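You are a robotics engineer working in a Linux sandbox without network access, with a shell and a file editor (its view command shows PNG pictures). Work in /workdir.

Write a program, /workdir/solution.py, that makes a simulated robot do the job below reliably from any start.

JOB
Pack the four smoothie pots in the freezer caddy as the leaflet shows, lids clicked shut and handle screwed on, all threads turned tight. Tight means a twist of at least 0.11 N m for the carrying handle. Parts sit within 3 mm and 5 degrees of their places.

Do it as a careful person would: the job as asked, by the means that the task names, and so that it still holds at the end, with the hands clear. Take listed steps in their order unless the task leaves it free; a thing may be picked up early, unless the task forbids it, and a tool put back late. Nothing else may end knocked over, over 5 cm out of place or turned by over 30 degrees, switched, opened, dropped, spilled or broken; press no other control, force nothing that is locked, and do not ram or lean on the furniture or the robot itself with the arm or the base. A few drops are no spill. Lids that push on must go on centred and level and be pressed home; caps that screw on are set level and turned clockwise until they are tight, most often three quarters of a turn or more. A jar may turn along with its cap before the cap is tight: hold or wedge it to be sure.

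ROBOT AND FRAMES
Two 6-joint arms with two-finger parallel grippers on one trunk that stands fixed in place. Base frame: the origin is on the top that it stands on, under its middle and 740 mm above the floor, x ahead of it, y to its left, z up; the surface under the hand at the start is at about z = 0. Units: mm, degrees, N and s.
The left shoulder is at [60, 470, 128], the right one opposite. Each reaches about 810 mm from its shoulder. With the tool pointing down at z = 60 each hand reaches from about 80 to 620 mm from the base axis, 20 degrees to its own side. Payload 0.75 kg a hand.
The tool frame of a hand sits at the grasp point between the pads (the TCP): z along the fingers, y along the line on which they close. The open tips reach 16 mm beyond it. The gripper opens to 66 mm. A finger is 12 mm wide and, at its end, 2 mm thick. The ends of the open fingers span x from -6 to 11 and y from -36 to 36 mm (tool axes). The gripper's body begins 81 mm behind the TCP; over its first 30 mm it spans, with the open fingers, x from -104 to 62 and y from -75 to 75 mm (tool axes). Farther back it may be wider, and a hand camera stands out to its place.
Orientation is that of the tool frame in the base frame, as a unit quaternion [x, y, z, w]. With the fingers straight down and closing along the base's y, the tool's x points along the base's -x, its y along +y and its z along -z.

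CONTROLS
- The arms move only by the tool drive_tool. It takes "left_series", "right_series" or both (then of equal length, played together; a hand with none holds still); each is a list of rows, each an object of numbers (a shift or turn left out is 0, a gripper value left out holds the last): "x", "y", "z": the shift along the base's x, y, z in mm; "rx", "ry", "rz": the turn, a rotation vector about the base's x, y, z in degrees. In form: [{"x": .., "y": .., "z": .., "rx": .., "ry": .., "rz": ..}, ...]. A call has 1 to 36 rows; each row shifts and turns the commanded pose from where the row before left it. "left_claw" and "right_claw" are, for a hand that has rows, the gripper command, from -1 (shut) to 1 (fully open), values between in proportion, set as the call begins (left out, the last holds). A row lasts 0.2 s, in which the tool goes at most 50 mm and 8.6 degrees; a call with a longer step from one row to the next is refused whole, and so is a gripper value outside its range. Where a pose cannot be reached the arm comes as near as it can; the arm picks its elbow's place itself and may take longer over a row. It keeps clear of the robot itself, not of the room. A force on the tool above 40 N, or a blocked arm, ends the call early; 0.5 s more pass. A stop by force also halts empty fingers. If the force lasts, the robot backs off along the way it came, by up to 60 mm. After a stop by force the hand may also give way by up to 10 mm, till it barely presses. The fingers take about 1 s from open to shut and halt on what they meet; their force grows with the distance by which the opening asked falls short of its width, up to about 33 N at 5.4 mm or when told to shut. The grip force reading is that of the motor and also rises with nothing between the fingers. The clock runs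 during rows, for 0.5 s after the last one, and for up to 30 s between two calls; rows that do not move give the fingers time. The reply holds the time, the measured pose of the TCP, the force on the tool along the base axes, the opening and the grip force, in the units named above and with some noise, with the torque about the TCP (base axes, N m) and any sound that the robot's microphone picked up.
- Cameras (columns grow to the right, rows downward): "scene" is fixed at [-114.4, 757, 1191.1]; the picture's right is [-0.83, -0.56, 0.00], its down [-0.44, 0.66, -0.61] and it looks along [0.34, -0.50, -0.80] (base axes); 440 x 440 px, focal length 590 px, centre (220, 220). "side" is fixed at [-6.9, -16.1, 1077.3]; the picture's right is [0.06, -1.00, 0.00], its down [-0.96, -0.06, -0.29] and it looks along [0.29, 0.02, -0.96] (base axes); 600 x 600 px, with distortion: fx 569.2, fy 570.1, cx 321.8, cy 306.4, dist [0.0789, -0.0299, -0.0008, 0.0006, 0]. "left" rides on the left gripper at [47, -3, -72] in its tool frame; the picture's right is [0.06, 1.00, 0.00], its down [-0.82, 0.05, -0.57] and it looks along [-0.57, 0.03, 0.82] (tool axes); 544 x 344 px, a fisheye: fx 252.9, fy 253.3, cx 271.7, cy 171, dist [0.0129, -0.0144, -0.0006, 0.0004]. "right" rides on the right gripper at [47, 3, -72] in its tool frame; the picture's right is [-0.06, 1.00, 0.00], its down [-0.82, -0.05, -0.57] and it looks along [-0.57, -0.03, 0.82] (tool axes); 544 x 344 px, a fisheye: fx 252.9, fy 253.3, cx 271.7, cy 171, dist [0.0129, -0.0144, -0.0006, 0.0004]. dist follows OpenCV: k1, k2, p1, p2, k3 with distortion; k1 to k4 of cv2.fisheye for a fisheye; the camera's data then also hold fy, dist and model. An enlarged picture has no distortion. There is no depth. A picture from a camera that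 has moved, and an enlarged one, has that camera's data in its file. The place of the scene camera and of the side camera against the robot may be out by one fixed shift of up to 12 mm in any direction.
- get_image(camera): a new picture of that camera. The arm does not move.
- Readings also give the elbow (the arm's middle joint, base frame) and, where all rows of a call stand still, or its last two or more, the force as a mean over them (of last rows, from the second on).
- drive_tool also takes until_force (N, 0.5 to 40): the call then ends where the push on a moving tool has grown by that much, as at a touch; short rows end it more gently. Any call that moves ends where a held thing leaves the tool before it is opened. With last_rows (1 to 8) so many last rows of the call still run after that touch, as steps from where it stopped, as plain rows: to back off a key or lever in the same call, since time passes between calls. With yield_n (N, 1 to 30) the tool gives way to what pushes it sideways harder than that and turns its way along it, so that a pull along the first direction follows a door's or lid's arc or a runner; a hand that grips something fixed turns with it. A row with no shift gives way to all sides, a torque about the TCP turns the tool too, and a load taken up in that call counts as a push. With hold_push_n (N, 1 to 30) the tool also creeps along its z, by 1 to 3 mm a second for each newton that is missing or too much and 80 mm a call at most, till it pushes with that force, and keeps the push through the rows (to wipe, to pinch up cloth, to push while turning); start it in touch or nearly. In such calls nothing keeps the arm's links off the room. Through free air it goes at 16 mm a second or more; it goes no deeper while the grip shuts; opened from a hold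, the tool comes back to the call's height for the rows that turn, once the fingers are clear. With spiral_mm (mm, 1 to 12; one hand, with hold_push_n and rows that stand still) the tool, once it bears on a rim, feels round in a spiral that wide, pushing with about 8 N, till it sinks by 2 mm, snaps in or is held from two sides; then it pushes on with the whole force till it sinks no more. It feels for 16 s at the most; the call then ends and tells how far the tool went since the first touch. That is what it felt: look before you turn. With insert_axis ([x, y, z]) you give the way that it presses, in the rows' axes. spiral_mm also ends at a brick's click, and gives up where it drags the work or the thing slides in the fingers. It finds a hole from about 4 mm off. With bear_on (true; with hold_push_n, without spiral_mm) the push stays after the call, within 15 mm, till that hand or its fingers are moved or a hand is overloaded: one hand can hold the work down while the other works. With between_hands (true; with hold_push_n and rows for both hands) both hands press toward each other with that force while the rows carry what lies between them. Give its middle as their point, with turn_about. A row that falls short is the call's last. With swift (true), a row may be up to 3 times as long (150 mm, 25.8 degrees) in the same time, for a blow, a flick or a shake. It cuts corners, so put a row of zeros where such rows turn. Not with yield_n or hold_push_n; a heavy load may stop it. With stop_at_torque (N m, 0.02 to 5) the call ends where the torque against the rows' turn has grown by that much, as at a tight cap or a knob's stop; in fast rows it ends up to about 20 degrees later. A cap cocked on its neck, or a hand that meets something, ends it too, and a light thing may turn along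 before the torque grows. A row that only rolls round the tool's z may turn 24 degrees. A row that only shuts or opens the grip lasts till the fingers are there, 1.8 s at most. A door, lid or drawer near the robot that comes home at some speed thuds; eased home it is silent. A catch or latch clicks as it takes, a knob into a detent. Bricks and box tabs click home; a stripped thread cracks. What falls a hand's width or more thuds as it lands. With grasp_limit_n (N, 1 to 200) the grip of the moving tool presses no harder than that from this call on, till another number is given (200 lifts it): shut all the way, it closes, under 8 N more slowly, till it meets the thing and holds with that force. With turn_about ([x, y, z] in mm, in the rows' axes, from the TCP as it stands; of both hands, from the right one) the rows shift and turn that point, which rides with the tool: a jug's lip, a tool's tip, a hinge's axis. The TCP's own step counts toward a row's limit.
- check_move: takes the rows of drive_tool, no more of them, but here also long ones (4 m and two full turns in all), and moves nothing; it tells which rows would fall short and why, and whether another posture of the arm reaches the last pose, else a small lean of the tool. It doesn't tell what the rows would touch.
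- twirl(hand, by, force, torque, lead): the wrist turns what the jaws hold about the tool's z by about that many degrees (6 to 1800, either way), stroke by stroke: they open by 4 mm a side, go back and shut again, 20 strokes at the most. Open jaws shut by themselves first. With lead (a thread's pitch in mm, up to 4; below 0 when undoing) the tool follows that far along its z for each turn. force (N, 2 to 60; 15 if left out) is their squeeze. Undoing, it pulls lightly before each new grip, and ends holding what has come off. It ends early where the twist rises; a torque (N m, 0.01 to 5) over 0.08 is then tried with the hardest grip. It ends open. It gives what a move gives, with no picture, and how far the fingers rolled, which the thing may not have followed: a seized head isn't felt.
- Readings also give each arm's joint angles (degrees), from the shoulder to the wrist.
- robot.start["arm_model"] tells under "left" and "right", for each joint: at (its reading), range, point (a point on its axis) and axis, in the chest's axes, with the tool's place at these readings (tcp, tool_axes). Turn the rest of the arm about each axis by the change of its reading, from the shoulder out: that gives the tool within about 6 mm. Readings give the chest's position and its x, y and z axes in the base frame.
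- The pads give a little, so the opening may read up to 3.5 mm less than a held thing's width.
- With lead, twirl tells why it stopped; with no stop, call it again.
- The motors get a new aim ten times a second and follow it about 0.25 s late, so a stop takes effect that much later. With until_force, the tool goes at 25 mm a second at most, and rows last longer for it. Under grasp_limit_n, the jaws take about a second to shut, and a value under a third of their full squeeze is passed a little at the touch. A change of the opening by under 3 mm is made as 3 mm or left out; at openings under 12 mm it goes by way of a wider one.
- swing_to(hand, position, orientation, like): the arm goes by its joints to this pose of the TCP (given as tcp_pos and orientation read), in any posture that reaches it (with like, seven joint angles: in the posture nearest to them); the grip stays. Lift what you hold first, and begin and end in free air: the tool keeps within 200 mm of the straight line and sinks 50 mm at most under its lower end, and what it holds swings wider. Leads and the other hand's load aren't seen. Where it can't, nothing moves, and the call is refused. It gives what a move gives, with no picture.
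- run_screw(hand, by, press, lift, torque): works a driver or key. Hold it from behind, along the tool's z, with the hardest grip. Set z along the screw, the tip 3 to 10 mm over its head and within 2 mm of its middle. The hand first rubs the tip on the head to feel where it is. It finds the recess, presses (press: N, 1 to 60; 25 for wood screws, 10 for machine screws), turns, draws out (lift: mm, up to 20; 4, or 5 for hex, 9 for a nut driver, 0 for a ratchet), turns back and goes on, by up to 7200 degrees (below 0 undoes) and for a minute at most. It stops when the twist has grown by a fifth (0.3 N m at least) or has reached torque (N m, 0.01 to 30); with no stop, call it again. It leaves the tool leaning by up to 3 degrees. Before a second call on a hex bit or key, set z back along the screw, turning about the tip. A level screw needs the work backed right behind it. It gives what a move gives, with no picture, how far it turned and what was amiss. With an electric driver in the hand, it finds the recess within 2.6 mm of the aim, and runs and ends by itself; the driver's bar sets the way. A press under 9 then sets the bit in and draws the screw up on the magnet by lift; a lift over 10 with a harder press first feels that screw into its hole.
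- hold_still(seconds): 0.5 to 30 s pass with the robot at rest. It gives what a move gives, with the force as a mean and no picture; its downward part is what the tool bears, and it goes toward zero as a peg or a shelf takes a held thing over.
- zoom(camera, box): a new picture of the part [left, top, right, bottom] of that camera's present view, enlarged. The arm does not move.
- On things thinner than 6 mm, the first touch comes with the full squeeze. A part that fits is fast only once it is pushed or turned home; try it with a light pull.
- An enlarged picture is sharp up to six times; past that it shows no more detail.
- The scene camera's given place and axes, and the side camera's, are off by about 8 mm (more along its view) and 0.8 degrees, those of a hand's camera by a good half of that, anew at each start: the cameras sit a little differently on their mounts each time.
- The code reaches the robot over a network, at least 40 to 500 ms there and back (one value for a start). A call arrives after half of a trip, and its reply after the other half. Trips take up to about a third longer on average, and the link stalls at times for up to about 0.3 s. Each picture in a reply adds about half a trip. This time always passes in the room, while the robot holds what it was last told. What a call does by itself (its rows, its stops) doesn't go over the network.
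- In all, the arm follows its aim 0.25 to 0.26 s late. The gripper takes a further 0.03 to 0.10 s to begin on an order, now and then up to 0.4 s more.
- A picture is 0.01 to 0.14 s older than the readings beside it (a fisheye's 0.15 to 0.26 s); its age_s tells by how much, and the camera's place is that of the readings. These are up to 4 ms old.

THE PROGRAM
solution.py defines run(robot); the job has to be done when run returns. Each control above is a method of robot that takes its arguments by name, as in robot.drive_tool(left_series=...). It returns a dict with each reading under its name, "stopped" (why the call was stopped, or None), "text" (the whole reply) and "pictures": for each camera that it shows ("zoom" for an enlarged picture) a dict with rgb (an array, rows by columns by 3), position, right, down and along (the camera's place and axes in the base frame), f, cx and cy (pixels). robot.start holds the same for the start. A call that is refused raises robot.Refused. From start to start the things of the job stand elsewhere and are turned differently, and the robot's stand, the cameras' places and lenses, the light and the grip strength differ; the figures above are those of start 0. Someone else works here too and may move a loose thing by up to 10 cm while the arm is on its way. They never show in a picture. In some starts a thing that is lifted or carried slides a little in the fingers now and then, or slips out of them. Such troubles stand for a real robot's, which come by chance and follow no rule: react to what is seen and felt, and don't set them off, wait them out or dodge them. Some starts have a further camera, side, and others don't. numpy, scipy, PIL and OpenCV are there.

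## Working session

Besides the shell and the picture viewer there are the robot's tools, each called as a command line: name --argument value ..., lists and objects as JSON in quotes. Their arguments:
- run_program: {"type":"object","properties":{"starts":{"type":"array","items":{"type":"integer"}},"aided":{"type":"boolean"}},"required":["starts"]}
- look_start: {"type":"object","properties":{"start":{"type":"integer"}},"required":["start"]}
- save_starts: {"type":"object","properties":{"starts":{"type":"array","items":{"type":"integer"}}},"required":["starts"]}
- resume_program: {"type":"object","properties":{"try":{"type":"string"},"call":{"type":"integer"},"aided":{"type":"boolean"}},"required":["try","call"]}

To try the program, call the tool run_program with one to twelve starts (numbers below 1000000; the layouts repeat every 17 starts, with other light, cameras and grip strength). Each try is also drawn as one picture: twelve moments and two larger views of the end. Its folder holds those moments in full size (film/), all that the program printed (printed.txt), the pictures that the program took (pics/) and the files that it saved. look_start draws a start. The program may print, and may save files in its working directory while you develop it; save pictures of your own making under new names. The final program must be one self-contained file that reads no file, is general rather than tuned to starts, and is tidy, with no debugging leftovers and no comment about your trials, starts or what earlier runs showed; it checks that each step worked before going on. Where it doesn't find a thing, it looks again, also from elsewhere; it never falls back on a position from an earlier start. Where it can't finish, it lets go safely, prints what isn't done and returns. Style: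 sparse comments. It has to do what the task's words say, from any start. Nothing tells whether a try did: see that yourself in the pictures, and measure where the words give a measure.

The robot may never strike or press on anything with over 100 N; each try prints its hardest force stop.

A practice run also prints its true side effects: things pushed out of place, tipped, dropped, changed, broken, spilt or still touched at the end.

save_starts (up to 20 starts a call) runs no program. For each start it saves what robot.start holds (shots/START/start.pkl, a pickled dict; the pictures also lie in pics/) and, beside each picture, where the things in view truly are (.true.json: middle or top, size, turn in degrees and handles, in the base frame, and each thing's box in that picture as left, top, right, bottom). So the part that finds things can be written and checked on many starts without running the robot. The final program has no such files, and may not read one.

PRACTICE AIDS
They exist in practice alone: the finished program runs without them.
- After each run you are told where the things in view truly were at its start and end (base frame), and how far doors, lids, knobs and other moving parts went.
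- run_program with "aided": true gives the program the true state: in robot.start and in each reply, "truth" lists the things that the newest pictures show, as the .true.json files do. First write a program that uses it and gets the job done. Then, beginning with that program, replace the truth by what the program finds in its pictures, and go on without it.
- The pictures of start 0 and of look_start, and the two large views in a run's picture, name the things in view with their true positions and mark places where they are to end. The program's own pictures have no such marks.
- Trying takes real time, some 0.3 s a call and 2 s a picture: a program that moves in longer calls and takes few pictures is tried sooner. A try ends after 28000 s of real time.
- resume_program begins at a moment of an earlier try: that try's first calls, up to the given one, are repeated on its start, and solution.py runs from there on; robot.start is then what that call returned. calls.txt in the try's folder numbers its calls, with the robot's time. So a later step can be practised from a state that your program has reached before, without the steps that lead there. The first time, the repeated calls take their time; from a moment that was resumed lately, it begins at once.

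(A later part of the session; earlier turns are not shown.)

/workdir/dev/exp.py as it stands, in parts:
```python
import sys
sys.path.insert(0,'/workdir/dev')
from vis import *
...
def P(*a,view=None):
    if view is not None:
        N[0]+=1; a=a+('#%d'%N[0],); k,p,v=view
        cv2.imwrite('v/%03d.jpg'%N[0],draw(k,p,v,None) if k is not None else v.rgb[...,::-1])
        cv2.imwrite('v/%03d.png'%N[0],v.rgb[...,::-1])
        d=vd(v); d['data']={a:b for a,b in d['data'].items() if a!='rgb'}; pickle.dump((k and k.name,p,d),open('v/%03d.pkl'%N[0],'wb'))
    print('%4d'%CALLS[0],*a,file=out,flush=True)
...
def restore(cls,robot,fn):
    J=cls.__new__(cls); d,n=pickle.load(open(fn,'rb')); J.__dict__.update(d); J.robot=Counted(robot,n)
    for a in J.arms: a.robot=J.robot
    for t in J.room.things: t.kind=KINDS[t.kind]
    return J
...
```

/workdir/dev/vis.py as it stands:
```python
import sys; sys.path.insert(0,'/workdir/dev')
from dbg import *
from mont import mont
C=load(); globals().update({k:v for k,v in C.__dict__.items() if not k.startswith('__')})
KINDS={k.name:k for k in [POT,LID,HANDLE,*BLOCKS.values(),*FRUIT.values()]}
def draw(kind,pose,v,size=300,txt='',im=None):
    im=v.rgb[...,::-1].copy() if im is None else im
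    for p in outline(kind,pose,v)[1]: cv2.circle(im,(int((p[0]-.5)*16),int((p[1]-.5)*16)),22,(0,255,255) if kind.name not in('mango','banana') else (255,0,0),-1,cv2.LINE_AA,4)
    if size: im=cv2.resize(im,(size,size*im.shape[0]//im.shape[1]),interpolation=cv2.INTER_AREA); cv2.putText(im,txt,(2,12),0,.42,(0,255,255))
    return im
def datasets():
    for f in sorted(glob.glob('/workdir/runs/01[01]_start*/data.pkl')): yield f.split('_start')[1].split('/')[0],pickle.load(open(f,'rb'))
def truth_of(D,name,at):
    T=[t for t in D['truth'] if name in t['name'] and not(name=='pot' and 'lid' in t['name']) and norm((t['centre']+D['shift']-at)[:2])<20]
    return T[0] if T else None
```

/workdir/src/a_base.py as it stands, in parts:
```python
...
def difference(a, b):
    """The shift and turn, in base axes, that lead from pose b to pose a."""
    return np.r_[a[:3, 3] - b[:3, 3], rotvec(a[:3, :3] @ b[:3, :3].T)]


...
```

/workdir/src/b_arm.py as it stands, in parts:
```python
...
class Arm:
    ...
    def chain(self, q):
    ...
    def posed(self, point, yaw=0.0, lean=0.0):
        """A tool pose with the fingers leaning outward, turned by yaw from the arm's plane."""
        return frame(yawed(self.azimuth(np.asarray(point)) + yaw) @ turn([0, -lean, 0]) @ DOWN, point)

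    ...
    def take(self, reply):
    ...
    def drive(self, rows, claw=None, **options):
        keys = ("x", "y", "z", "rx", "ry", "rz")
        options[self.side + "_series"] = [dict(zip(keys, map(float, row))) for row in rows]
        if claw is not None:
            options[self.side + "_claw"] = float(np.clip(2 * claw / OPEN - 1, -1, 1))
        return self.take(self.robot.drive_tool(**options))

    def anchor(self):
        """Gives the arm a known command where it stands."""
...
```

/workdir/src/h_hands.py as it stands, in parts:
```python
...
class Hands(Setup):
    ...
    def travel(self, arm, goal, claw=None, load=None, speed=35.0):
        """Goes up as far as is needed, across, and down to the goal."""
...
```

```bash
cd /workdir; cat > dev/tr.py <<'E'
import numpy as np,sys
np.set_printoptions(suppress=True,linewidth=200,precision=2)
R=np.array([[float(x) for x in l.split()[1:]] for f in sys.argv[1:] for l in open(f) if l[0]=='l'])
b,g,aim,q,h,F=R[:,:6],R[:,6:12],R[:,12:18],R[:,18:24],R[:,24:30],R[:,30:]
small=abs(g-b).max(1)<2.5
far=small&(q[:,1]>33)&(q[:,0]>50)
for j in range(6):
    for s in(1,-1):
        m=far&(h[:,j]==s)&(abs(q-b)[:,j]>.05)
        print(j,s,m.sum(),'lag',(aim-q)[m,j].mean().round(3),'sd',(aim-q)[m,j].std().round(3),'miss sd',(g-q)[m,j].std().round(3),'mean',(g-q)[m,j].mean().round(3))
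i=np.where(far)[0][-34:-6]
for k in i: print('want',(g-b)[k,[0,1,2,4]],'got',(q-b)[k,[0,1,2,4]],'lag',(aim-q)[k,[0,1,2,4]],F[k])
E
python dev/tr.py runs/012_start1/trace.txt
```

```text
0 1 23 lag 0.283 sd 0.067 miss sd 0.058 mean -0.053
0 -1 18 lag 0.061 sd 0.095 miss sd 0.058 mean 0.051
1 1 34 lag -0.721 sd 0.179 miss sd 0.158 mean -0.042
1 -1 20 lag -3.24 sd 0.226 miss sd 0.169 mean 0.076
2 1 44 lag 0.518 sd 0.294 miss sd 0.267 mean -0.049
2 -1 19 lag -0.254 sd 0.225 miss sd 0.3 mean 0.077
3 1 22 lag -0.109 sd 0.129 miss sd 0.193 mean -0.147
3 -1 28 lag -0.407 sd 0.242 miss sd 0.23 mean 0.069
4 1 21 lag -0.216 sd 0.232 miss sd 0.235 mean -0.043
4 -1 46 lag -0.545 sd 0.259 miss sd 0.287 mean 0.078
5 1 31 lag 0.501 sd 0.304 miss sd 0.209 mean -0.034
5 -1 23 lag 0.117 sd 0.147 miss sd 0.208 mean 0.104
want [-0.05  0.01 -0.16  0.39] got [-0.08  0.06 -0.21  0.41] lag [ 0.08 -0.87 -0.35 -0.11] [-11.5  19.4  -4.7]
want [ 0.03  0.03  0.35 -0.4 ] got [-0.01  0.02 -0.01 -0.02] lag [ 0.12 -0.82  1.07 -1.03] [ 1.4 -2.5  5.7]
want [ 0.04  0.1   0.64 -0.75] got [ 0.07  0.07  0.99 -1.29] lag [ 0.36 -0.8   0.46 -0.5 ] [ 4.3 -6.4  5.6]
want [-0.03  0.12 -0.07  0.16] got [-0.1   0.24 -0.56  0.51] lag [ 0.12 -0.92  0.12 -0.45] [-10.   17.7  -3.7]
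want [ 0.07 -0.12  0.49 -0.35] got [ 0.13 -0.01  0.17 -0.22] lag [ 0.33 -3.    0.92 -0.84] [  7.1 -12.6  -1.6]
want [-0.06 -0.11  0.32 -0.13] got [-0.05 -0.09  0.82 -0.79] lag [ 0.04 -3.02  0.29 -0.13] [ 11.4 -21.8  -0.6]
want [-0.02  0.07 -0.22  0.29] got [-0.08 -0.03 -0.02  0.29] lag [ 0.1  -0.78 -0.27 -0.32] [-11.6  19.8  -3.4]
want [ 0.06  0.09 -0.2  -0.  ] got [ 0.08  0.05 -0.18 -0.1 ] lag [ 0.34 -0.73 -0.29 -0.22] [-3.8  7.5  1.3]
want [-0.02  0.35  0.6  -0.75] got [ 0.09  0.06  0.89 -0.99] lag [ 0.23 -0.44  0.2  -0.16] [ 3.4 -4.4  5.6]
want [-0.1   0.56  0.39 -0.72] got [-0.01  0.83  0.1  -0.32] lag [-0.06 -0.71  0.62 -0.65] [-4.8  9.   2.2]
want [-0.1   0.03  0.95 -1.34] got [-0.07 -0.14  0.93 -1.25] lag [-0.08 -0.54  0.63 -0.58] [  7.8 -15.2  14.9]
want [ 0.   -0.57 -1.33  1.9 ] got [-0.12 -0.38 -1.41  1.78] lag [ 0.06 -3.21 -0.2  -0.19] [-0.2  1.5 -8. ]
want [-0.03 -0.28  2.38 -2.11] got [-0.02 -0.14  1.97 -2.21] lag [-0.   -3.57  1.22 -1.  ] [ 12.9 -28.6   2.3]
want [-0.01 -0.14  0.41  0.09] got [-0.08 -0.05  0.02  0.3 ] lag [ 0.06 -3.6   1.2  -0.75] [ 10.  -22.3  -1. ]
want [ 0.06 -0.01  0.82 -0.71] got [ 0.   -0.23  0.62 -0.87] lag [ 0.36 -3.39  1.01 -0.88] [ 12.7 -25.7   0.9]
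want [0.06 0.21 0.2  0.16] got [ 0.09  0.23  0.39 -0.22] lag [ 0.34 -0.91  0.63 -0.29] [-3.6 10.   0.2]
want [ 0.01  0.07  0.24 -0.06] got [ 0.11  0.46 -0.01 -0.09] lag [ 0.24 -1.3   0.95 -0.92] [ 2.1 -5.   4. ]
want [-0.1  -0.39  0.25  0.03] got [-0.12 -0.27  0.14 -0.18] lag [ 0.03 -3.73  0.93 -0.7 ] [  6.5 -15.4  -3.8]
want [ 0.02 -0.13  0.12  0.21] got [-0.01 -0.41  0.19  0.29] lag [ 0.07 -3.4   0.74 -0.52] [  7.9 -16.4  -2.7]
want [ 0.03  0.28 -0.07 -0.08] got [ 0.19 -0.    0.07 -0.72] lag [ 0.18 -0.81 -0.15 -0.27] [-9.1 21.4 -2.7]
want [-0.16  0.28 -0.14  0.64] got [-0.01  0.27 -0.1   0.41] lag [-0.12 -0.8  -0.19 -0.26] [-11.8  23.1  -4.1]
want [-0.15  0.01 -0.04  0.23] got [-0.27  0.12 -0.29  0.4 ] lag [-0.   -0.9   0.06 -0.52] [-11.5  23.6  -3.9]
want [ 0.12 -0.04  0.56 -0.55] got [ 0.34  0.04  0.19 -0.08] lag [ 0.12 -3.59  1.14 -0.99] [ 11.9 -24.   -1.3]
want [-0.21 -0.08  0.37 -0.46] got [-0.1  -0.32  0.42 -0.41] lag [-0.16 -3.28  0.76 -1.04] [ 3.5 -9.6 -3.2]
want [-0.11  0.24 -0.05 -0.05] got [-0.13 -0.03  0.06 -0.62] lag [-0.1  -0.54 -0.3  -0.45] [-6.8 14.9  0. ]
want [ 0.02  0.26 -0.11  0.57] got [-0.    0.29 -0.19  0.22] lag [-0.08 -0.56 -0.11 -0.1 ] [-5.4 11.9 -0.5]
want [ 0.02 -0.02  0.08  0.36] got [-0.03  0.21  0.32  0.21] lag [-0.03 -0.8   0.53 -0.1 ] [-1.3  1.   2.8]
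want [ 0.05 -0.24 -0.25  0.14] got [ 0.01 -0.5  -0.23  0.27] lag [ 0.25 -3.11 -0.16 -0.28] [  8.9 -17.5  -1.7]
```

```bash
cd /workdir; cp runs/012_start1/state*.pkl dev/; cat > solution.py <<'E'
import sys
sys.path.insert(0,'/workdir/dev')
from exp import *
def run(robot):
    J=restore(Hands,robot,'/workdir/dev/state1.pkl'); a=J.left
    base=a.posed([320,-60,190],0,16); J.travel(a,base); a.learn=lambda *x:None; a.trim*=0
    def rep(tag,aim): P(tag,(aim-a.q),a.reply['left_contact_force'],a.reply['left_moment'])
    dq=np.array([-.15,.12,.3,0,-.35,0])
    for mode in('rest1','rest6','swing'):
        J.travel(a,base); a.anchor(); aim=a.aim.copy()
        for i in range(16):
            new=aim+dq*(3 if i<3 else 1)
            if mode=='swing':
                pose=a.chain(new)[0]; a.take(J.robot.swing_to(hand='left',position=pose[:3,3].tolist(),orientation=Rotation.from_matrix(pose[:3,:3]).as_quat().tolist(),like=np.insert(new,2,0).tolist()))
            else: a.drive([difference(a.chain(new)[0],a.chain(aim)[0])]+[STILL]*int(mode[-1]))
            aim=a.aim=new
            if i>2: rep(mode,aim)
        for i in range(3): a.drive([STILL]*2); rep(' still',aim)
E
```

```text
(no output)
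```

resume_program --try "012_start1" --call 247 --aided true

```text
start 1: the program ran to its end; ended at 455 s after 64 calls; force stops 0; side effects: none; picture: runs/013_start1/film.png
truly, at the start (base frame, mm): freezer caddy middle [358.0, -32.0, 24.0], turned -88.0 degrees; freezer pot middle [460.0, 249.0, 39.0], turned 92.0 degrees; frozen spinach block middle [342.0, -249.0, 19.0], turned -4.0 degrees; banana chunk middle [237.0, -264.0, 20.0], turned -149.0 degrees; freezer pot middle [417.0, 172.0, 39.0], turned -93.0 degrees; frozen carrot block middle [408.0, -186.0, 19.0], turned -58.0 degrees; mango cube middle [245.0, -214.0, 19.0], turned -138.0 degrees; freezer pot middle [263.0, 214.0, 39.0], turned 47.0 degrees; frozen raspberry block middle [267.0, -329.0, 19.0], turned 127.0 degrees; hulled strawberry middle [350.0, -365.0, 22.0], turned -90.0 degrees; freezer pot middle [350.0, 130.0, 39.0], turned -90.0 degrees; frozen blueberry block middle [428.0, -291.0, 19.0], turned -76.0 degrees; kiwi chunk middle [304.0, -393.0, 17.0], turned -105.0 degrees; pot lid middle [350.0, 310.0, 14.0], turned -90.0 degrees; pot lid middle [207.0, 376.0, 10.0], turned 52.0 degrees; pot lid middle [140.0, 188.0, 6.0], turned -111.0 degrees
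truly, at the end (base frame, mm): freezer caddy middle [358.0, -32.0, 24.0], turned -88.0 degrees; freezer pot middle [400.0, 14.0, 45.0], turned 131.0 degrees; frozen spinach block middle [342.0, -249.0, 19.0], turned -4.0 degrees; banana chunk middle [237.0, -264.0, 20.0], turned -149.0 degrees; freezer pot middle [403.0, -73.0, 45.0], turned -39.0 degrees; frozen carrot block middle [408.0, -186.0, 19.0], turned -58.0 degrees; mango cube middle [245.0, -214.0, 19.0], turned -138.0 degrees; freezer pot middle [312.0, 11.0, 45.0], turned 36.0 degrees; frozen raspberry block middle [267.0, -329.0, 19.0], turned 127.0 degrees; hulled strawberry middle [350.0, -365.0, 22.0], turned -90.0 degrees; freezer pot middle [316.0, -77.0, 45.0], turned -118.0 degrees; frozen blueberry block middle [428.0, -291.0, 19.0], turned -76.0 degrees; kiwi chunk middle [304.0, -393.0, 17.0], turned -105.0 degrees; pot lid middle [350.0, 310.0, 14.0], turned -90.0 degrees; pot lid middle [207.0, 376.0, 10.0], turned 52.0 degrees; pot lid middle [140.0, 188.0, 6.0], turned -111.0 degrees
```

```bash
cd /workdir; cat runs/013*/out.txt | cut -c1-170
```

```text
 254 rest1 [-0.21 -0.69 -0.08 -0.   -0.23  0.  ] [3.5, -10.2, 6.7] [0.26, 0.23, -0.09]
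 255 rest1 [-0.17 -0.61 -0.41 -0.01  0.   -0.  ] [-1.2, 0.6, 2.0] [0.07, 0.12, 0.0]
 256 rest1 [-0.17 -0.46 -0.2   0.01 -0.26 -0.  ] [-6.0, 10.7, -1.0] [0.22, 0.12, 0.0]
 257 rest1 [-0.21 -0.43 -0.07  0.01 -0.08  0.  ] [3.3, -6.2, 7.7] [0.28, 0.28, -0.1]
 258 rest1 [-0.12 -0.4  -0.6  -0.01  0.34 -0.  ] [3.8, -8.8, 6.9] [0.32, 0.2, 0.02]
 259 rest1 [-0.1  -0.28 -1.47  0.02  0.53  0.1 ] [-14.7, 25.7, -7.9] [-0.33, -0.13, 0.01]
 260 rest1 [-0.09 -0.37 -0.79  0.1  -0.04 -0.  ] [-15.0, 26.9, -9.6] [-0.33, -0.07, -0.04]
 261 rest1 [-0.16 -0.57 -0.39  0.1  -0.39 -0.  ] [-11.2, 19.7, -4.6] [0.21, 0.2, -0.02]
 262 rest1 [-0.1  -0.55  0.01  0.1  -0.24 -0.  ] [1.9, -7.4, 6.7] [0.35, 0.17, 0.04]
 263 rest1 [-0.06 -0.51 -0.28  0.1  -0.09  0.2 ] [3.0, -6.9, 6.0] [0.31, 0.13, 0.04]
 264 rest1 [-0.22 -0.48 -0.57  0.19  0.27  0.  ] [5.8, -9.0, 7.5] [0.25, 0.26, -0.05]
 265 rest1 [-0.16 -0.36 -0.8   0.2   0.39 -0.  ] [4.9, -9.6, 7.0] [0.27, 0.23, 0.02]
 266 rest1 [-0.05 -0.43 -0.67 -0.09 -0.03  0.1 ] [-14.4, 26.0, -6.7] [-0.18, -0.26, 0.07]
 267  still [-0.   -0.63 -0.37 -0.2  -0.23  0.1 ] [-15.5, 24.7, -6.5] [-0.2, -0.19, 0.05]
 268  still [ 0.   -0.66 -0.28 -0.2  -0.32  0.1 ] [-13.2, 23.9, -5.0] [-0.17, -0.23, 0.08]
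 269  still [ 0.03 -0.66 -0.27 -0.29 -0.31  0.1 ] [-12.6, 20.7, -4.9] [-0.17, -0.2, 0.08]
 275 rest6 [-0.19 -0.76  0.13  0.1  -0.33  0.1 ] [3.5, -6.7, 5.9] [0.3, 0.17, 0.0]
 276 rest6 [-0.24 -0.68 -0.1   0.2  -0.09 -0.  ] [3.5, -7.3, 6.4] [0.26, 0.23, -0.09]
 277 rest6 [-0.16 -0.66 -0.69  0.21  0.26 -0.  ] [5.5, -10.6, 6.1] [0.29, 0.19, 0.02]
 278 rest6 [-0.23 -0.6  -0.87  0.21  0.41 -0.  ] [5.6, -10.1, 5.9] [0.3, 0.18, 0.04]
 279 rest6 [-0.07 -0.72 -0.28  0.01 -0.12  0.  ] [-14.5, 25.5, -8.6] [-0.33, -0.09, -0.03]
 280 rest6 [-0.15 -0.69  0.12  0.   -0.37  0.1 ] [-2.5, 3.7, 1.9] [0.28, 0.18, 0.02]
 281 rest6 [-0.15 -0.66 -0.17  0.02 -0.02  0.  ] [2.7, -7.2, 6.8] [0.26, 0.23, -0.07]
 282 rest6 [-0.13 -0.6  -0.66  0.01  0.32 -0.  ] [3.7, -8.8, 6.6] [0.24, 0.21, 0.01]
 283 rest6 [-0.11 -0.5  -0.68  0.03  0.36 -0.  ] [4.1, -8.0, 5.9] [0.3, 0.18, 0.02]
 284 rest6 [-0.15 -0.43 -0.69  0.1   0.32 -0.1 ] [4.0, -7.8, 6.0] [0.24, 0.26, -0.06]
 285 rest6 [-0.18 -0.37 -0.97  0.11  0.47 -0.1 ] [4.9, -8.5, 5.7] [0.29, 0.24, -0.04]
 286 rest6 [-0.13 -0.28 -1.38  0.11  0.62  0.  ] [-9.7, 16.3, -5.0] [-0.3, -0.11, 0.04]
 287 rest6 [-0.1  -0.21 -1.08  0.1   0.45  0.2 ] [0.9, -0.8, 4.8] [0.32, 0.13, 0.03]
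 288  still [-0.09 -0.23 -1.09  0.1   0.45  0.2 ] [0.0, 0.2, 3.9] [0.26, 0.19, 0.03]
 289  still [-0.11 -0.26 -1.09  0.1   0.46  0.2 ] [0.0, -0.5, 4.4] [0.29, 0.12, 0.04]
 290  still [-0.1  -0.27 -1.11  0.1   0.46  0.2 ] [-1.7, 0.2, 3.4] [0.24, 0.11, 0.01]
 296 swing [-0.17 -0.55 -0.1   0.01 -0.16  0.1 ] [3.9, -7.9, 7.5] [0.31, 0.24, -0.04]
 297 swing [-0.21 -0.51 -0.85  0.01  0.43  0.  ] [4.9, -10.1, 7.2] [0.3, 0.23, -0.07]
 298 swing [-0.15 -0.41 -1.07  0.12  0.57  0.  ] [5.3, -11.2, 7.2] [0.29, 0.2, -0.01]
 299 swing [-0.22 -0.28 -0.86  0.11  0.33 -0.1 ] [-1.1, 2.5, 2.8] [0.0, 0.15, -0.03]
 300 swing [-0.24 -0.2  -0.6   0.12  0.04 -0.1 ] [-5.0, 8.2, 1.1] [0.25, 0.25, -0.02]
 301 swing [-0.19 -0.15 -0.66  0.12  0.32 -0.1 ] [0.6, -1.2, 4.7] [0.2, 0.15, 0.04]
 302 swing [-0.11 -0.38 -0.38  0.1   0.08  0.1 ] [2.6, -7.7, 7.1] [0.35, 0.15, 0.03]
 303 swing [-0.24 -0.44 -0.18  0.2  -0.18 -0.1 ] [-4.5, 8.4, 0.9] [-0.05, 0.04, -0.07]
 304 swing [-0.24 -0.53  0.1   0.22 -0.35 -0.1 ] [1.2, -3.1, 4.8] [0.24, 0.2, -0.02]
 305 swing [-0.16 -0.44 -0.28  0.2  -0.11 -0.  ] [3.0, -6.7, 6.8] [0.32, 0.2, 0.01]
 306 swing [-0.21 -0.36 -0.28  0.2  -0.04  0.1 ] [1.9, -4.6, 5.7] [0.32, 0.17, 0.0]
 307 swing [-0.02 -0.49 -0.36 -0.09 -0.19  0.2 ] [-14.0, 24.1, -6.6] [-0.21, -0.31, 0.0]
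 308 swing [-0.08 -0.54  0.02 -0.09 -0.33  0.2 ] [3.7, -7.4, 7.3] [0.4, 0.08, -0.02]
 309  still [-0.07 -0.6   0.01 -0.09 -0.26  0.2 ] [3.2, -6.0, 6.6] [0.31, 0.06, -0.02]
 310  still [-0.06 -0.59 -0.07 -0.09 -0.25  0.2 ] [-3.4, 4.4, 0.0] [0.13, -0.06, 0.04]
 311  still [-0.05 -0.61 -0.08 -0.08 -0.25  0.2 ] [-3.9, 4.5, 0.6] [0.13, -0.06, 0.03]
```

```bash
cd /workdir && ls && wc -l src/*.py dev/*.py && cat src/a_base.py src/b_arm.py
```

```text
dev
pics
runs
shots
solution.py
src
start0
  196 src/a_base.py
  228 src/b_arm.py
  108 src/c_caddy.py
  120 src/d_spot.py
  162 src/e_fit.py
   86 src/f_room.py
   70 src/g_job.py
  160 src/h_hands.py
  100 dev/cad0.py
   17 dev/cal2.py
    8 dev/close.py
   28 dev/col.py
   12 dev/dbg.py
   55 dev/exp.py
   23 dev/fric.py
   45 dev/kin0.py
   10 dev/leaf.py
   50 dev/lib0.py
   15 dev/mont.py
   16 dev/ortho.py
   16 dev/recal.py
   40 dev/shape.py
   29 dev/shape2.py
   18 dev/shape3.py
   17 dev/tfit.py
   12 dev/tr.py
   27 dev/tspot.py
   15 dev/vis.py
 1683 total
from functools import cached_property, lru_cache

import cv2
import numpy as np
from scipy import ndimage
from scipy.optimize import least_squares
from scipy.spatial.transform import Rotation

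UP = np.array([0.0, 0.0, 1.0])
DOWN = np.diag([-1.0, 1.0, -1.0])
JOINTS = [0, 1, 3, 4, 5, 6]
OPEN = 66.0
TIP = 16.0
FINGER_LINE = np.array([2.3, 0.0, 0.0])


class Trouble(Exception):
    """A step that could not be done."""


# ---------------------------------------------------------------- geometry

def norm(v):
    return np.linalg.norm(v, axis=-1)


def unit(v):
    return np.asarray(v, float) / (norm(v)[..., None] + 1e-12)


def turn(vector):
    return cv2.Rodrigues(np.radians(np.asarray(vector, float)))[0]


def yawed(angle):
    return turn(UP * angle)


def rotvec(rot):
    return Rotation.from_matrix(rot).as_rotvec(degrees=True)


def angle_between(a, b):
    return np.degrees(np.arccos(np.clip(unit(a) @ unit(b), -1, 1)))


def bearing(v):
    return np.degrees(np.arctan2(v[1], v[0]))


def wrap(angle, period=360):
    return (angle + period / 2) % period - period / 2


def swing(a, b):
    """The shortest rotation that takes direction a to direction b."""
    axis = np.cross(a, b)
    return turn(unit(axis if norm(axis) > 1e-9 else np.cross(a, [1, 0.3, 0])) * angle_between(a, b))


def frame(rot=np.eye(3), pos=(0, 0, 0)):
    out = np.eye(4)
    out[:3, :3], out[:3, 3] = rot, pos
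    return out


def inverse(pose):
    return frame(pose[:3, :3].T, -pose[:3, :3].T @ pose[:3, 3])


def carry(pose, points):
    return np.asarray(points, float) @ pose[:3, :3].T + pose[:3, 3]


def moved(pose, shift=(0, 0, 0), rotation=(0, 0, 0)):
    return frame(turn(rotation) @ pose[:3, :3], pose[:3, 3] + shift)


def difference(a, b):
    """The shift and turn, in base axes, that lead from pose b to pose a."""
    return np.r_[a[:3, 3] - b[:3, 3], rotvec(a[:3, :3] @ b[:3, :3].T)]


def squared(axes):
    u, _, v = np.linalg.svd(np.array(axes, float).T)
    return u @ v


def circle(radius, z=0.0, count=48):
    a = np.arange(count) * 2 * np.pi / count
    return np.c_[radius * np.cos(a), radius * np.sin(a), np.full(count, float(z))]


def block(xs, ys, zs):
    return np.array([[x, y, z] for x in xs for y in ys for z in zs], float)


def finger_points(width, side):
    """Corners of one finger in the tool frame."""
    rings = [(TIP, 6, 0, 1.5), (-26, 23, 3, 25), (-53, 35, 5, 26), (-81, 25, 5, 26)]
    return np.array([[x * half, side * (width / 2 + y), z]
                     for z, half, *ys in rings for x in (-1, 1) for y in ys])


# ---------------------------------------------------------------- pictures

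def chroma(rgb):
    """Log of red and of blue over green: shade leaves them nearly alone."""
    log = np.log(rgb.astype(np.float32) + 8)
    return np.stack([log[..., 0] - log[..., 1], log[..., 2] - log[..., 1]], -1)


class View:
    """A picture with its camera's pose in the base frame."""

    def __init__(self, picture, pose, tool=None, width=OPEN):
        self.data, self.pose, self.tool, self.width = picture, pose, tool, width
        self.rgb, self.cast, self.weighted = picture.get("rgb"), np.zeros(2), {}

    @cached_property
    def tones(self):
        """Chroma without the camera's colour cast, and a little of the brightness."""
        brightness = np.log(self.rgb[..., 1:2].astype(np.float32) + 8)
        return np.concatenate([chroma(self.rgb) - self.cast, 0.3 * brightness], -1).astype(np.float32)

    def pixels(self, local):
        d = self.data
        r = norm(local[..., :2]) + 1e-9
        if d.get("model") == "fisheye":
            a = np.minimum(np.arctan2(r, local[..., 2]), 1.5)
            scale = a * (1 + sum(k * a ** (2 * i + 2) for i, k in enumerate(d["dist"]))) / r
        else:
            scale = 1 / np.maximum(local[..., 2], 1e-3)
        return local[..., :2] * scale[..., None] * [d["f"], d.get("fy", d["f"])] + [d["cx"], d["cy"]]

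    def project(self, points):
        return self.pixels(carry(inverse(self.pose), points))

    def rays(self, uv):
        """Directions in the camera's frame; for enlarged pictures."""
        xy = (np.asarray(uv, float) - [self.data["cx"], self.data["cy"]]) / self.data["f"]
        return np.concatenate([xy, np.ones_like(xy[..., :1])], -1)

    @cached_property
    def free(self):
        """1 where the picture shows the scene, 0 on the fingers and outside the lens."""
        mask = np.ones(self.rgb.shape[:2], np.uint8)
        if self.data.get("model") == "fisheye":
            v, u = np.indices(mask.shape)
            mask[np.hypot(u - self.data["cx"], v - self.data["cy"]) > self.data["f"] * 1.02] = 0
        for side in (-1, 1):
            corners = finger_points(self.width, side)[:12]
            t = np.linspace(0, 1, 6)[:, None, None]
            edges = np.concatenate([corners[a:a + 4] * (1 - t) + corners[a + 4:a + 8] * t for a in (0, 4)])
            uv = np.clip(self.project(carry(self.tool, edges.reshape(-1, 3))), -4000, 4000)
            cv2.fillConvexPoly(mask, cv2.convexHull(uv.round().astype(np.int32)), 0)
        return cv2.erode(mask, np.ones((3, 3), np.uint8), iterations=int(1 + self.data["f"] / 120)).astype(np.float32)


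def sample(image, uv):
    uv = (np.clip(uv, -1e4, 1e4) - 0.5).astype(np.float32)
    return cv2.remap(image, uv[..., 0], uv[..., 1], cv2.INTER_LINEAR)


def ground(centre, half, step, z):
    """A square grid of points on a level plane."""
    g = np.arange(-half, half + step / 2, step)
    x, y = np.meshgrid(centre[0] + g, centre[1] + g, indexing="ij")
    return np.stack([x, y, np.full_like(x, z)], -1)


def outward(view, points, tangents, outs):
    """Pixels of contour points, and the picture's normals there."""
    uv = view.project(points)
    along = view.project(points + 0.1 * tangents) - uv
    normals = unit(np.c_[along[:, 1], -along[:, 0]])
    return uv, normals * np.sign(((view.project(points + 0.1 * outs) - uv) * normals).sum(1))[:, None]


def slopes(image, free, uv, normals, reach, blur=0.9):
    """Along each normal: how fast a grey image falls, or a colour image changes."""
    steps = np.arange(-reach - 2, reach + 2.01, 0.5)
    lines = uv[:, None] + steps[None, :, None] * normals[:, None]
    fall = -2 * ndimage.gaussian_filter1d(sample(image, lines), 2 * blur, axis=1, order=1, mode="nearest")
    if fall.ndim == 3:
        fall = norm(fall)
    return steps, fall * (ndimage.minimum_filter1d(sample(free, lines), 9, axis=1) > 0.99)


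def find_edges(image, free, uv, normals, reach, floor, blur=0.9):
    """Follows each normal to the best edge nearby; gives the points and which are sound."""
    steps, fall = slopes(image, free, uv, normals, reach, blur)
    best = np.argmax((fall * np.exp(-0.5 * (steps / reach) ** 2))[:, 4:-4], 1) + 4
    before, at, after = (fall[np.arange(len(uv)), best + i] for i in (-1, 0, 1))
    offset = steps[best] + np.clip(0.25 * (after - before) / np.maximum(2 * at - before - after, 1e-9), -1, 1)
    return uv + offset[:, None] * normals, (at > floor) & (before > 0) & (after > 0)


# ---------------------------------------------------------------- arms

class Arm:
    """One arm: its kinematics, its calibration, and moves that allow for the joints' friction."""

    def __init__(self, robot, side):
        self.robot, self.side = robot, side
        start = robot.start
        model = start["arm_model"][side]
        chest = np.round(start["chest position"])
        self.at = np.array(model["at"])[JOINTS]
        self.limits = np.array(model["range"])[JOINTS]
        self.points = np.array(model["point"])[JOINTS] + chest
        self.axes = unit(np.array(model["axis"])[JOINTS])
        self.home = frame(squared(model["tool_axes"]), model["tcp"] + chest)
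        self.shoulder = self.points[1]
        self.sign = np.sign(self.shoulder[1])
        self.lens = {k: v for k, v in start["pictures"][side].items() if k != "rgb"}
        self.given_mount = inverse(self.home) @ self.given_pose(self.lens)
        self.mount = self.given_mount
        self.offset, self.flange = np.zeros(6), frame(pos=FINGER_LINE)
        self.trim = np.zeros((2, 6))
        self.heading = np.zeros(6)
        self.aim, self.cast = None, np.zeros(2)
        self.take(start)

    @staticmethod
    def given_pose(picture):
        return frame(squared([picture[k] for k in ("right", "down", "along")]), picture["position"])

    def chain(self, q):
        pose, points, axes = np.eye(4), [], []
        for point, axis, angle in zip(self.points, self.axes, q - self.at):
            points.append(carry(pose, point))
            axes.append(pose[:3, :3] @ axis)
            rot = turn(axis * angle)
            pose = pose @ frame(rot, point - rot @ point)
        return pose @ self.home, np.array(points), np.array(axes)

    def jacobian(self, q):
        pose, points, axes = self.chain(q)
        return pose, np.r_[np.radians(np.cross(axes, pose[:3, 3] - points)).T, axes.T]

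    def joints_for(self, pose, q):
        for _ in range(25):
            now, jac = self.jacobian(q)
            step = np.linalg.solve(jac.T @ jac + 1e-6 * np.eye(6), jac.T @ difference(pose, now))
            q = q + step * min(1, 20 / (abs(step).max() + 1e-9))
            if abs(step).max() < 2e-3:
                return q
        return None

    def true_pose(self, q):
        return self.chain(q + self.offset)[0] @ self.flange

    @property
    def pose(self):
        return self.true_pose(self.q)

    def azimuth(self, point):
        return bearing(point[:2] - self.shoulder[:2])

    def posed(self, point, yaw=0.0, lean=0.0):
        """A tool pose with the fingers leaning outward, turned by yaw from the arm's plane."""
        return frame(yawed(self.azimuth(np.asarray(point)) + yaw) @ turn([0, -lean, 0]) @ DOWN, point)

    def solve(self, pose, seed=None):
        """Joint readings at which the tool is truly at this pose, or None."""
        if norm(carry(pose, [0, 0, -200]) - self.shoulder) > 596:
            return None
        if seed is None:
            azimuth = self.azimuth(carry(pose, [0, 0, -200]))
            roll = wrap(bearing(pose[:3, 1]) - 90 - azimuth)
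            seed = np.array([-self.sign * azimuth, 10, 85, 0, 75, self.sign * roll])
        q = self.joints_for(pose @ inverse(self.flange), seed)
        if q is None:
            return None
        q = q - self.offset
        inside = (q > self.limits[:, 0] + 6).all() and (q < self.limits[:, 1] - 6).all()
        return q if inside and q[2] > 28 and q[4] > 12 and abs(q[3]) < 110 else None

    def take(self, reply):
        self.reply = reply
        self.width = reply[self.side + "_width"]
        q = np.array(reply[self.side + "_joint angles"])[JOINTS]
        pose, jac = self.jacobian(q)
        miss = reply[self.side + "_tcp_pos"] - pose[:3, 3]
        self.q = q + jac[:3].T @ np.linalg.solve(jac[:3] @ jac[:3].T + 25 * np.eye(3), miss)
        return reply

    def lag(self, q, heading):
        """How far the command must lead each joint that moves this way."""
        pose, points, _ = self.chain(q)
        out = unit(np.r_[points[4, :2] - self.shoulder[:2], 0])
        wrist = (points[4] - self.shoulder) @ out
        forearm = (points[4] - points[2]) @ out
        hand = (pose[:3, 3] - points[4]) @ out
        rising = np.array([0.2, 0.3 - 0.0011 * wrist, 0.1 - 0.0003 * forearm, 0.2, 0.15 - 0.0005 * hand, 0.15])
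        falling = np.array([-0.2, -0.45 - 0.0046 * wrist, -0.3 - 0.0017 * forearm, -0.2, -0.25 - 0.002 * hand, -0.15])
        rising, falling = rising + self.trim[0], falling + self.trim[1]
        return (rising + falling) / 2 + heading * (rising - falling) / 2

    def drive(self, rows, claw=None, **options):
        keys = ("x", "y", "z", "rx", "ry", "rz")
        options[self.side + "_series"] = [dict(zip(keys, map(float, row))) for row in rows]
        if claw is not None:
            options[self.side + "_claw"] = float(np.clip(2 * claw / OPEN - 1, -1, 1))
        return self.take(self.robot.drive_tool(**options))

    def anchor(self):
        """Gives the arm a known command where it stands."""
        aim = self.q + self.lag(self.q, 0)
        pose = self.chain(aim)[0]
        self.take(self.robot.swing_to(
            hand=self.side, position=pose[:3, 3].tolist(),
            orientation=Rotation.from_matrix(pose[:3, :3]).as_quat().tolist(),
            like=np.insert(aim, 2, 0).tolist()))
        self.aim, self.heading = aim, np.zeros(6)

    def route(self, begin, goal, speed):
        """Joint waypoints, one for each row, to the joints goal; reach and height change evenly."""
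        first, last = self.true_pose(begin), self.true_pose(goal)
        ends = [p[:3, 3] - self.shoulder for p in (first, last)]
        gap = difference(last, first)
        count = int(np.ceil(max(norm(gap[:3]) / speed, norm(gap[3:]) / 6, abs(goal - begin).max() / 6, 1)))
        path = []
        for t in np.arange(1, count) / count:
            q = begin + t * (goal - begin)
            pose = self.true_pose(q)
            reach = norm(ends[0][:2]) * (1 - t) + norm(ends[1][:2]) * t
            pose[:2, 3] = self.shoulder[:2] + reach * unit(pose[:2, 3] - self.shoulder[:2])
            pose[2, 3] = first[2, 3] * (1 - t) + last[2, 3] * t
            better = self.solve(pose, q)
            path.append(q if better is None else better)
        return path + [goal]

    def go(self, pose, speed=30.0, claw=None, rest=1):
        """Moves the tool to a true pose at about speed mm a row."""
        goal = self.solve(pose)
        if goal is None:
            raise Trouble("a pose is out of the %s arm's reach" % self.side)
        if self.aim is None:
            self.anchor()
        begin = previous = self.q
        lead = self.aim - self.q
        rows, command = [], self.chain(self.aim)[0]
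        for q in self.route(begin, goal, speed):
            moving = abs(q - previous) > 0.03
            self.heading = np.where(moving, np.sign(q - previous), self.heading)
            lead = np.where(moving, self.lag(q, self.heading), lead)
            self.aim, previous = q + lead, q
            following = self.chain(self.aim)[0]
            step = difference(following, command)
            parts = int(max(norm(step[:3]) / 48, norm(step[3:]) / 8.4)) + 1
            rows += [step / parts] * parts
            command = following
        rows += [np.zeros(6)] * rest
        for i in range(0, len(rows), 36):
            if self.drive(rows[i:i + 36], claw)["stopped"]:
                self.aim = None
                raise Trouble("the %s arm was stopped: %s" % (self.side, self.reply["stopped"]))
        trace(self, begin, goal)  #dev
        self.learn(begin, goal)

    def learn(self, begin, goal):
        miss = goal - self.q
        sure = (abs(goal - begin) > 0.06) & (abs(miss) < 1.5)
        gain = np.where(abs(self.q - begin) > 0.1, 0.6, 1.0)
        for way, row in ((1, 0), (-1, 1)):
            self.trim[row] += np.where(sure & (self.heading == way), gain * miss, 0)
        self.trim = np.clip(self.trim, -0.8, 0.8)

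    def settle(self, pose, tolerance=0.7, tries=5, speed=12.0):
        for _ in range(tries):
            self.go(pose, speed)
            miss = difference(pose, self.pose)
            if norm(miss[:2]) < tolerance and abs(miss[2]) < 1.5 * tolerance and norm(miss[3:]) < 1:
                break
        return miss

    def look(self, points=None, box=None):
        """A picture from the hand camera, enlarged to these points or this box if given."""
        if points is not None:
            uv = View(self.lens, self.pose @ self.mount).project(points)
            size = np.array([2 * self.lens["cx"], 2 * self.lens["cy"]]).round() - 2
            side = np.clip(np.ptp(uv, axis=0).max() + 8, 60, size[1])
            corner = np.clip((uv.min(0) + uv.max(0) - side) / 2, 0, size - side)
            box = np.r_[corner, corner + side]
        if box is None:
            picture = self.robot.get_image(camera=self.side)["pictures"][self.side]
        else:
            picture = self.robot.zoom(camera=self.side, box=[int(v) for v in box])["pictures"]["zoom"]
        q = self.joints_for(self.given_pose(picture) @ inverse(self.given_mount), self.q)
        view = View(picture, None, None, self.width)
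        view.q = self.q if q is None else q
        return self.placed(view)

    def placed(self, view):
        view.tool = self.true_pose(view.q)
        view.pose, view.cast = view.tool @ self.mount, self.cast
        return view

    def find_fingertips(self, views):
        """Sets the camera's place on the hand from where the open fingertips show."""
        bright = np.max([v.rgb.max(2) for v in views], 0).astype(np.float32)
        probe = View(views[0].data, self.mount)
        rays = []
        for side in (-1, 1):
            corner = np.array([6, side * (OPEN / 2 + 0.35), TIP])
            middle = probe.project(np.array([6.0, 0, TIP]))[0]
            dark = bright < 0.5 * np.median(bright[:40]) + 15
            dark[:, slice(int(middle), None) if side < 0 else slice(0, int(middle))] = False
            labels, _ = ndimage.label(ndimage.binary_opening(dark, iterations=1))
            sizes = np.bincount(labels.ravel())[1:]
            if not len(sizes):
                return False
            v, u = np.nonzero(labels == 1 + sizes.argmax())
            best = np.argsort(v + 0.45 * side * u)[:4]
            uv = np.array([u[best].mean(), v[best].mean()]) + 0.5
            if norm(uv - probe.project(corner)) > 0.2 * probe.data["f"]:
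                return False
            rays.append((self.mount[:3, :3] @ unit(probe.rays(uv)), corner))
        across = [np.eye(3) - np.outer(ray, ray) for ray, _ in rays]
        place = np.linalg.solve(sum(across), sum(a @ corner for a, (_, corner) in zip(across, rays)))
        self.mount = frame(self.mount[:3, :3], place)
        return True
```

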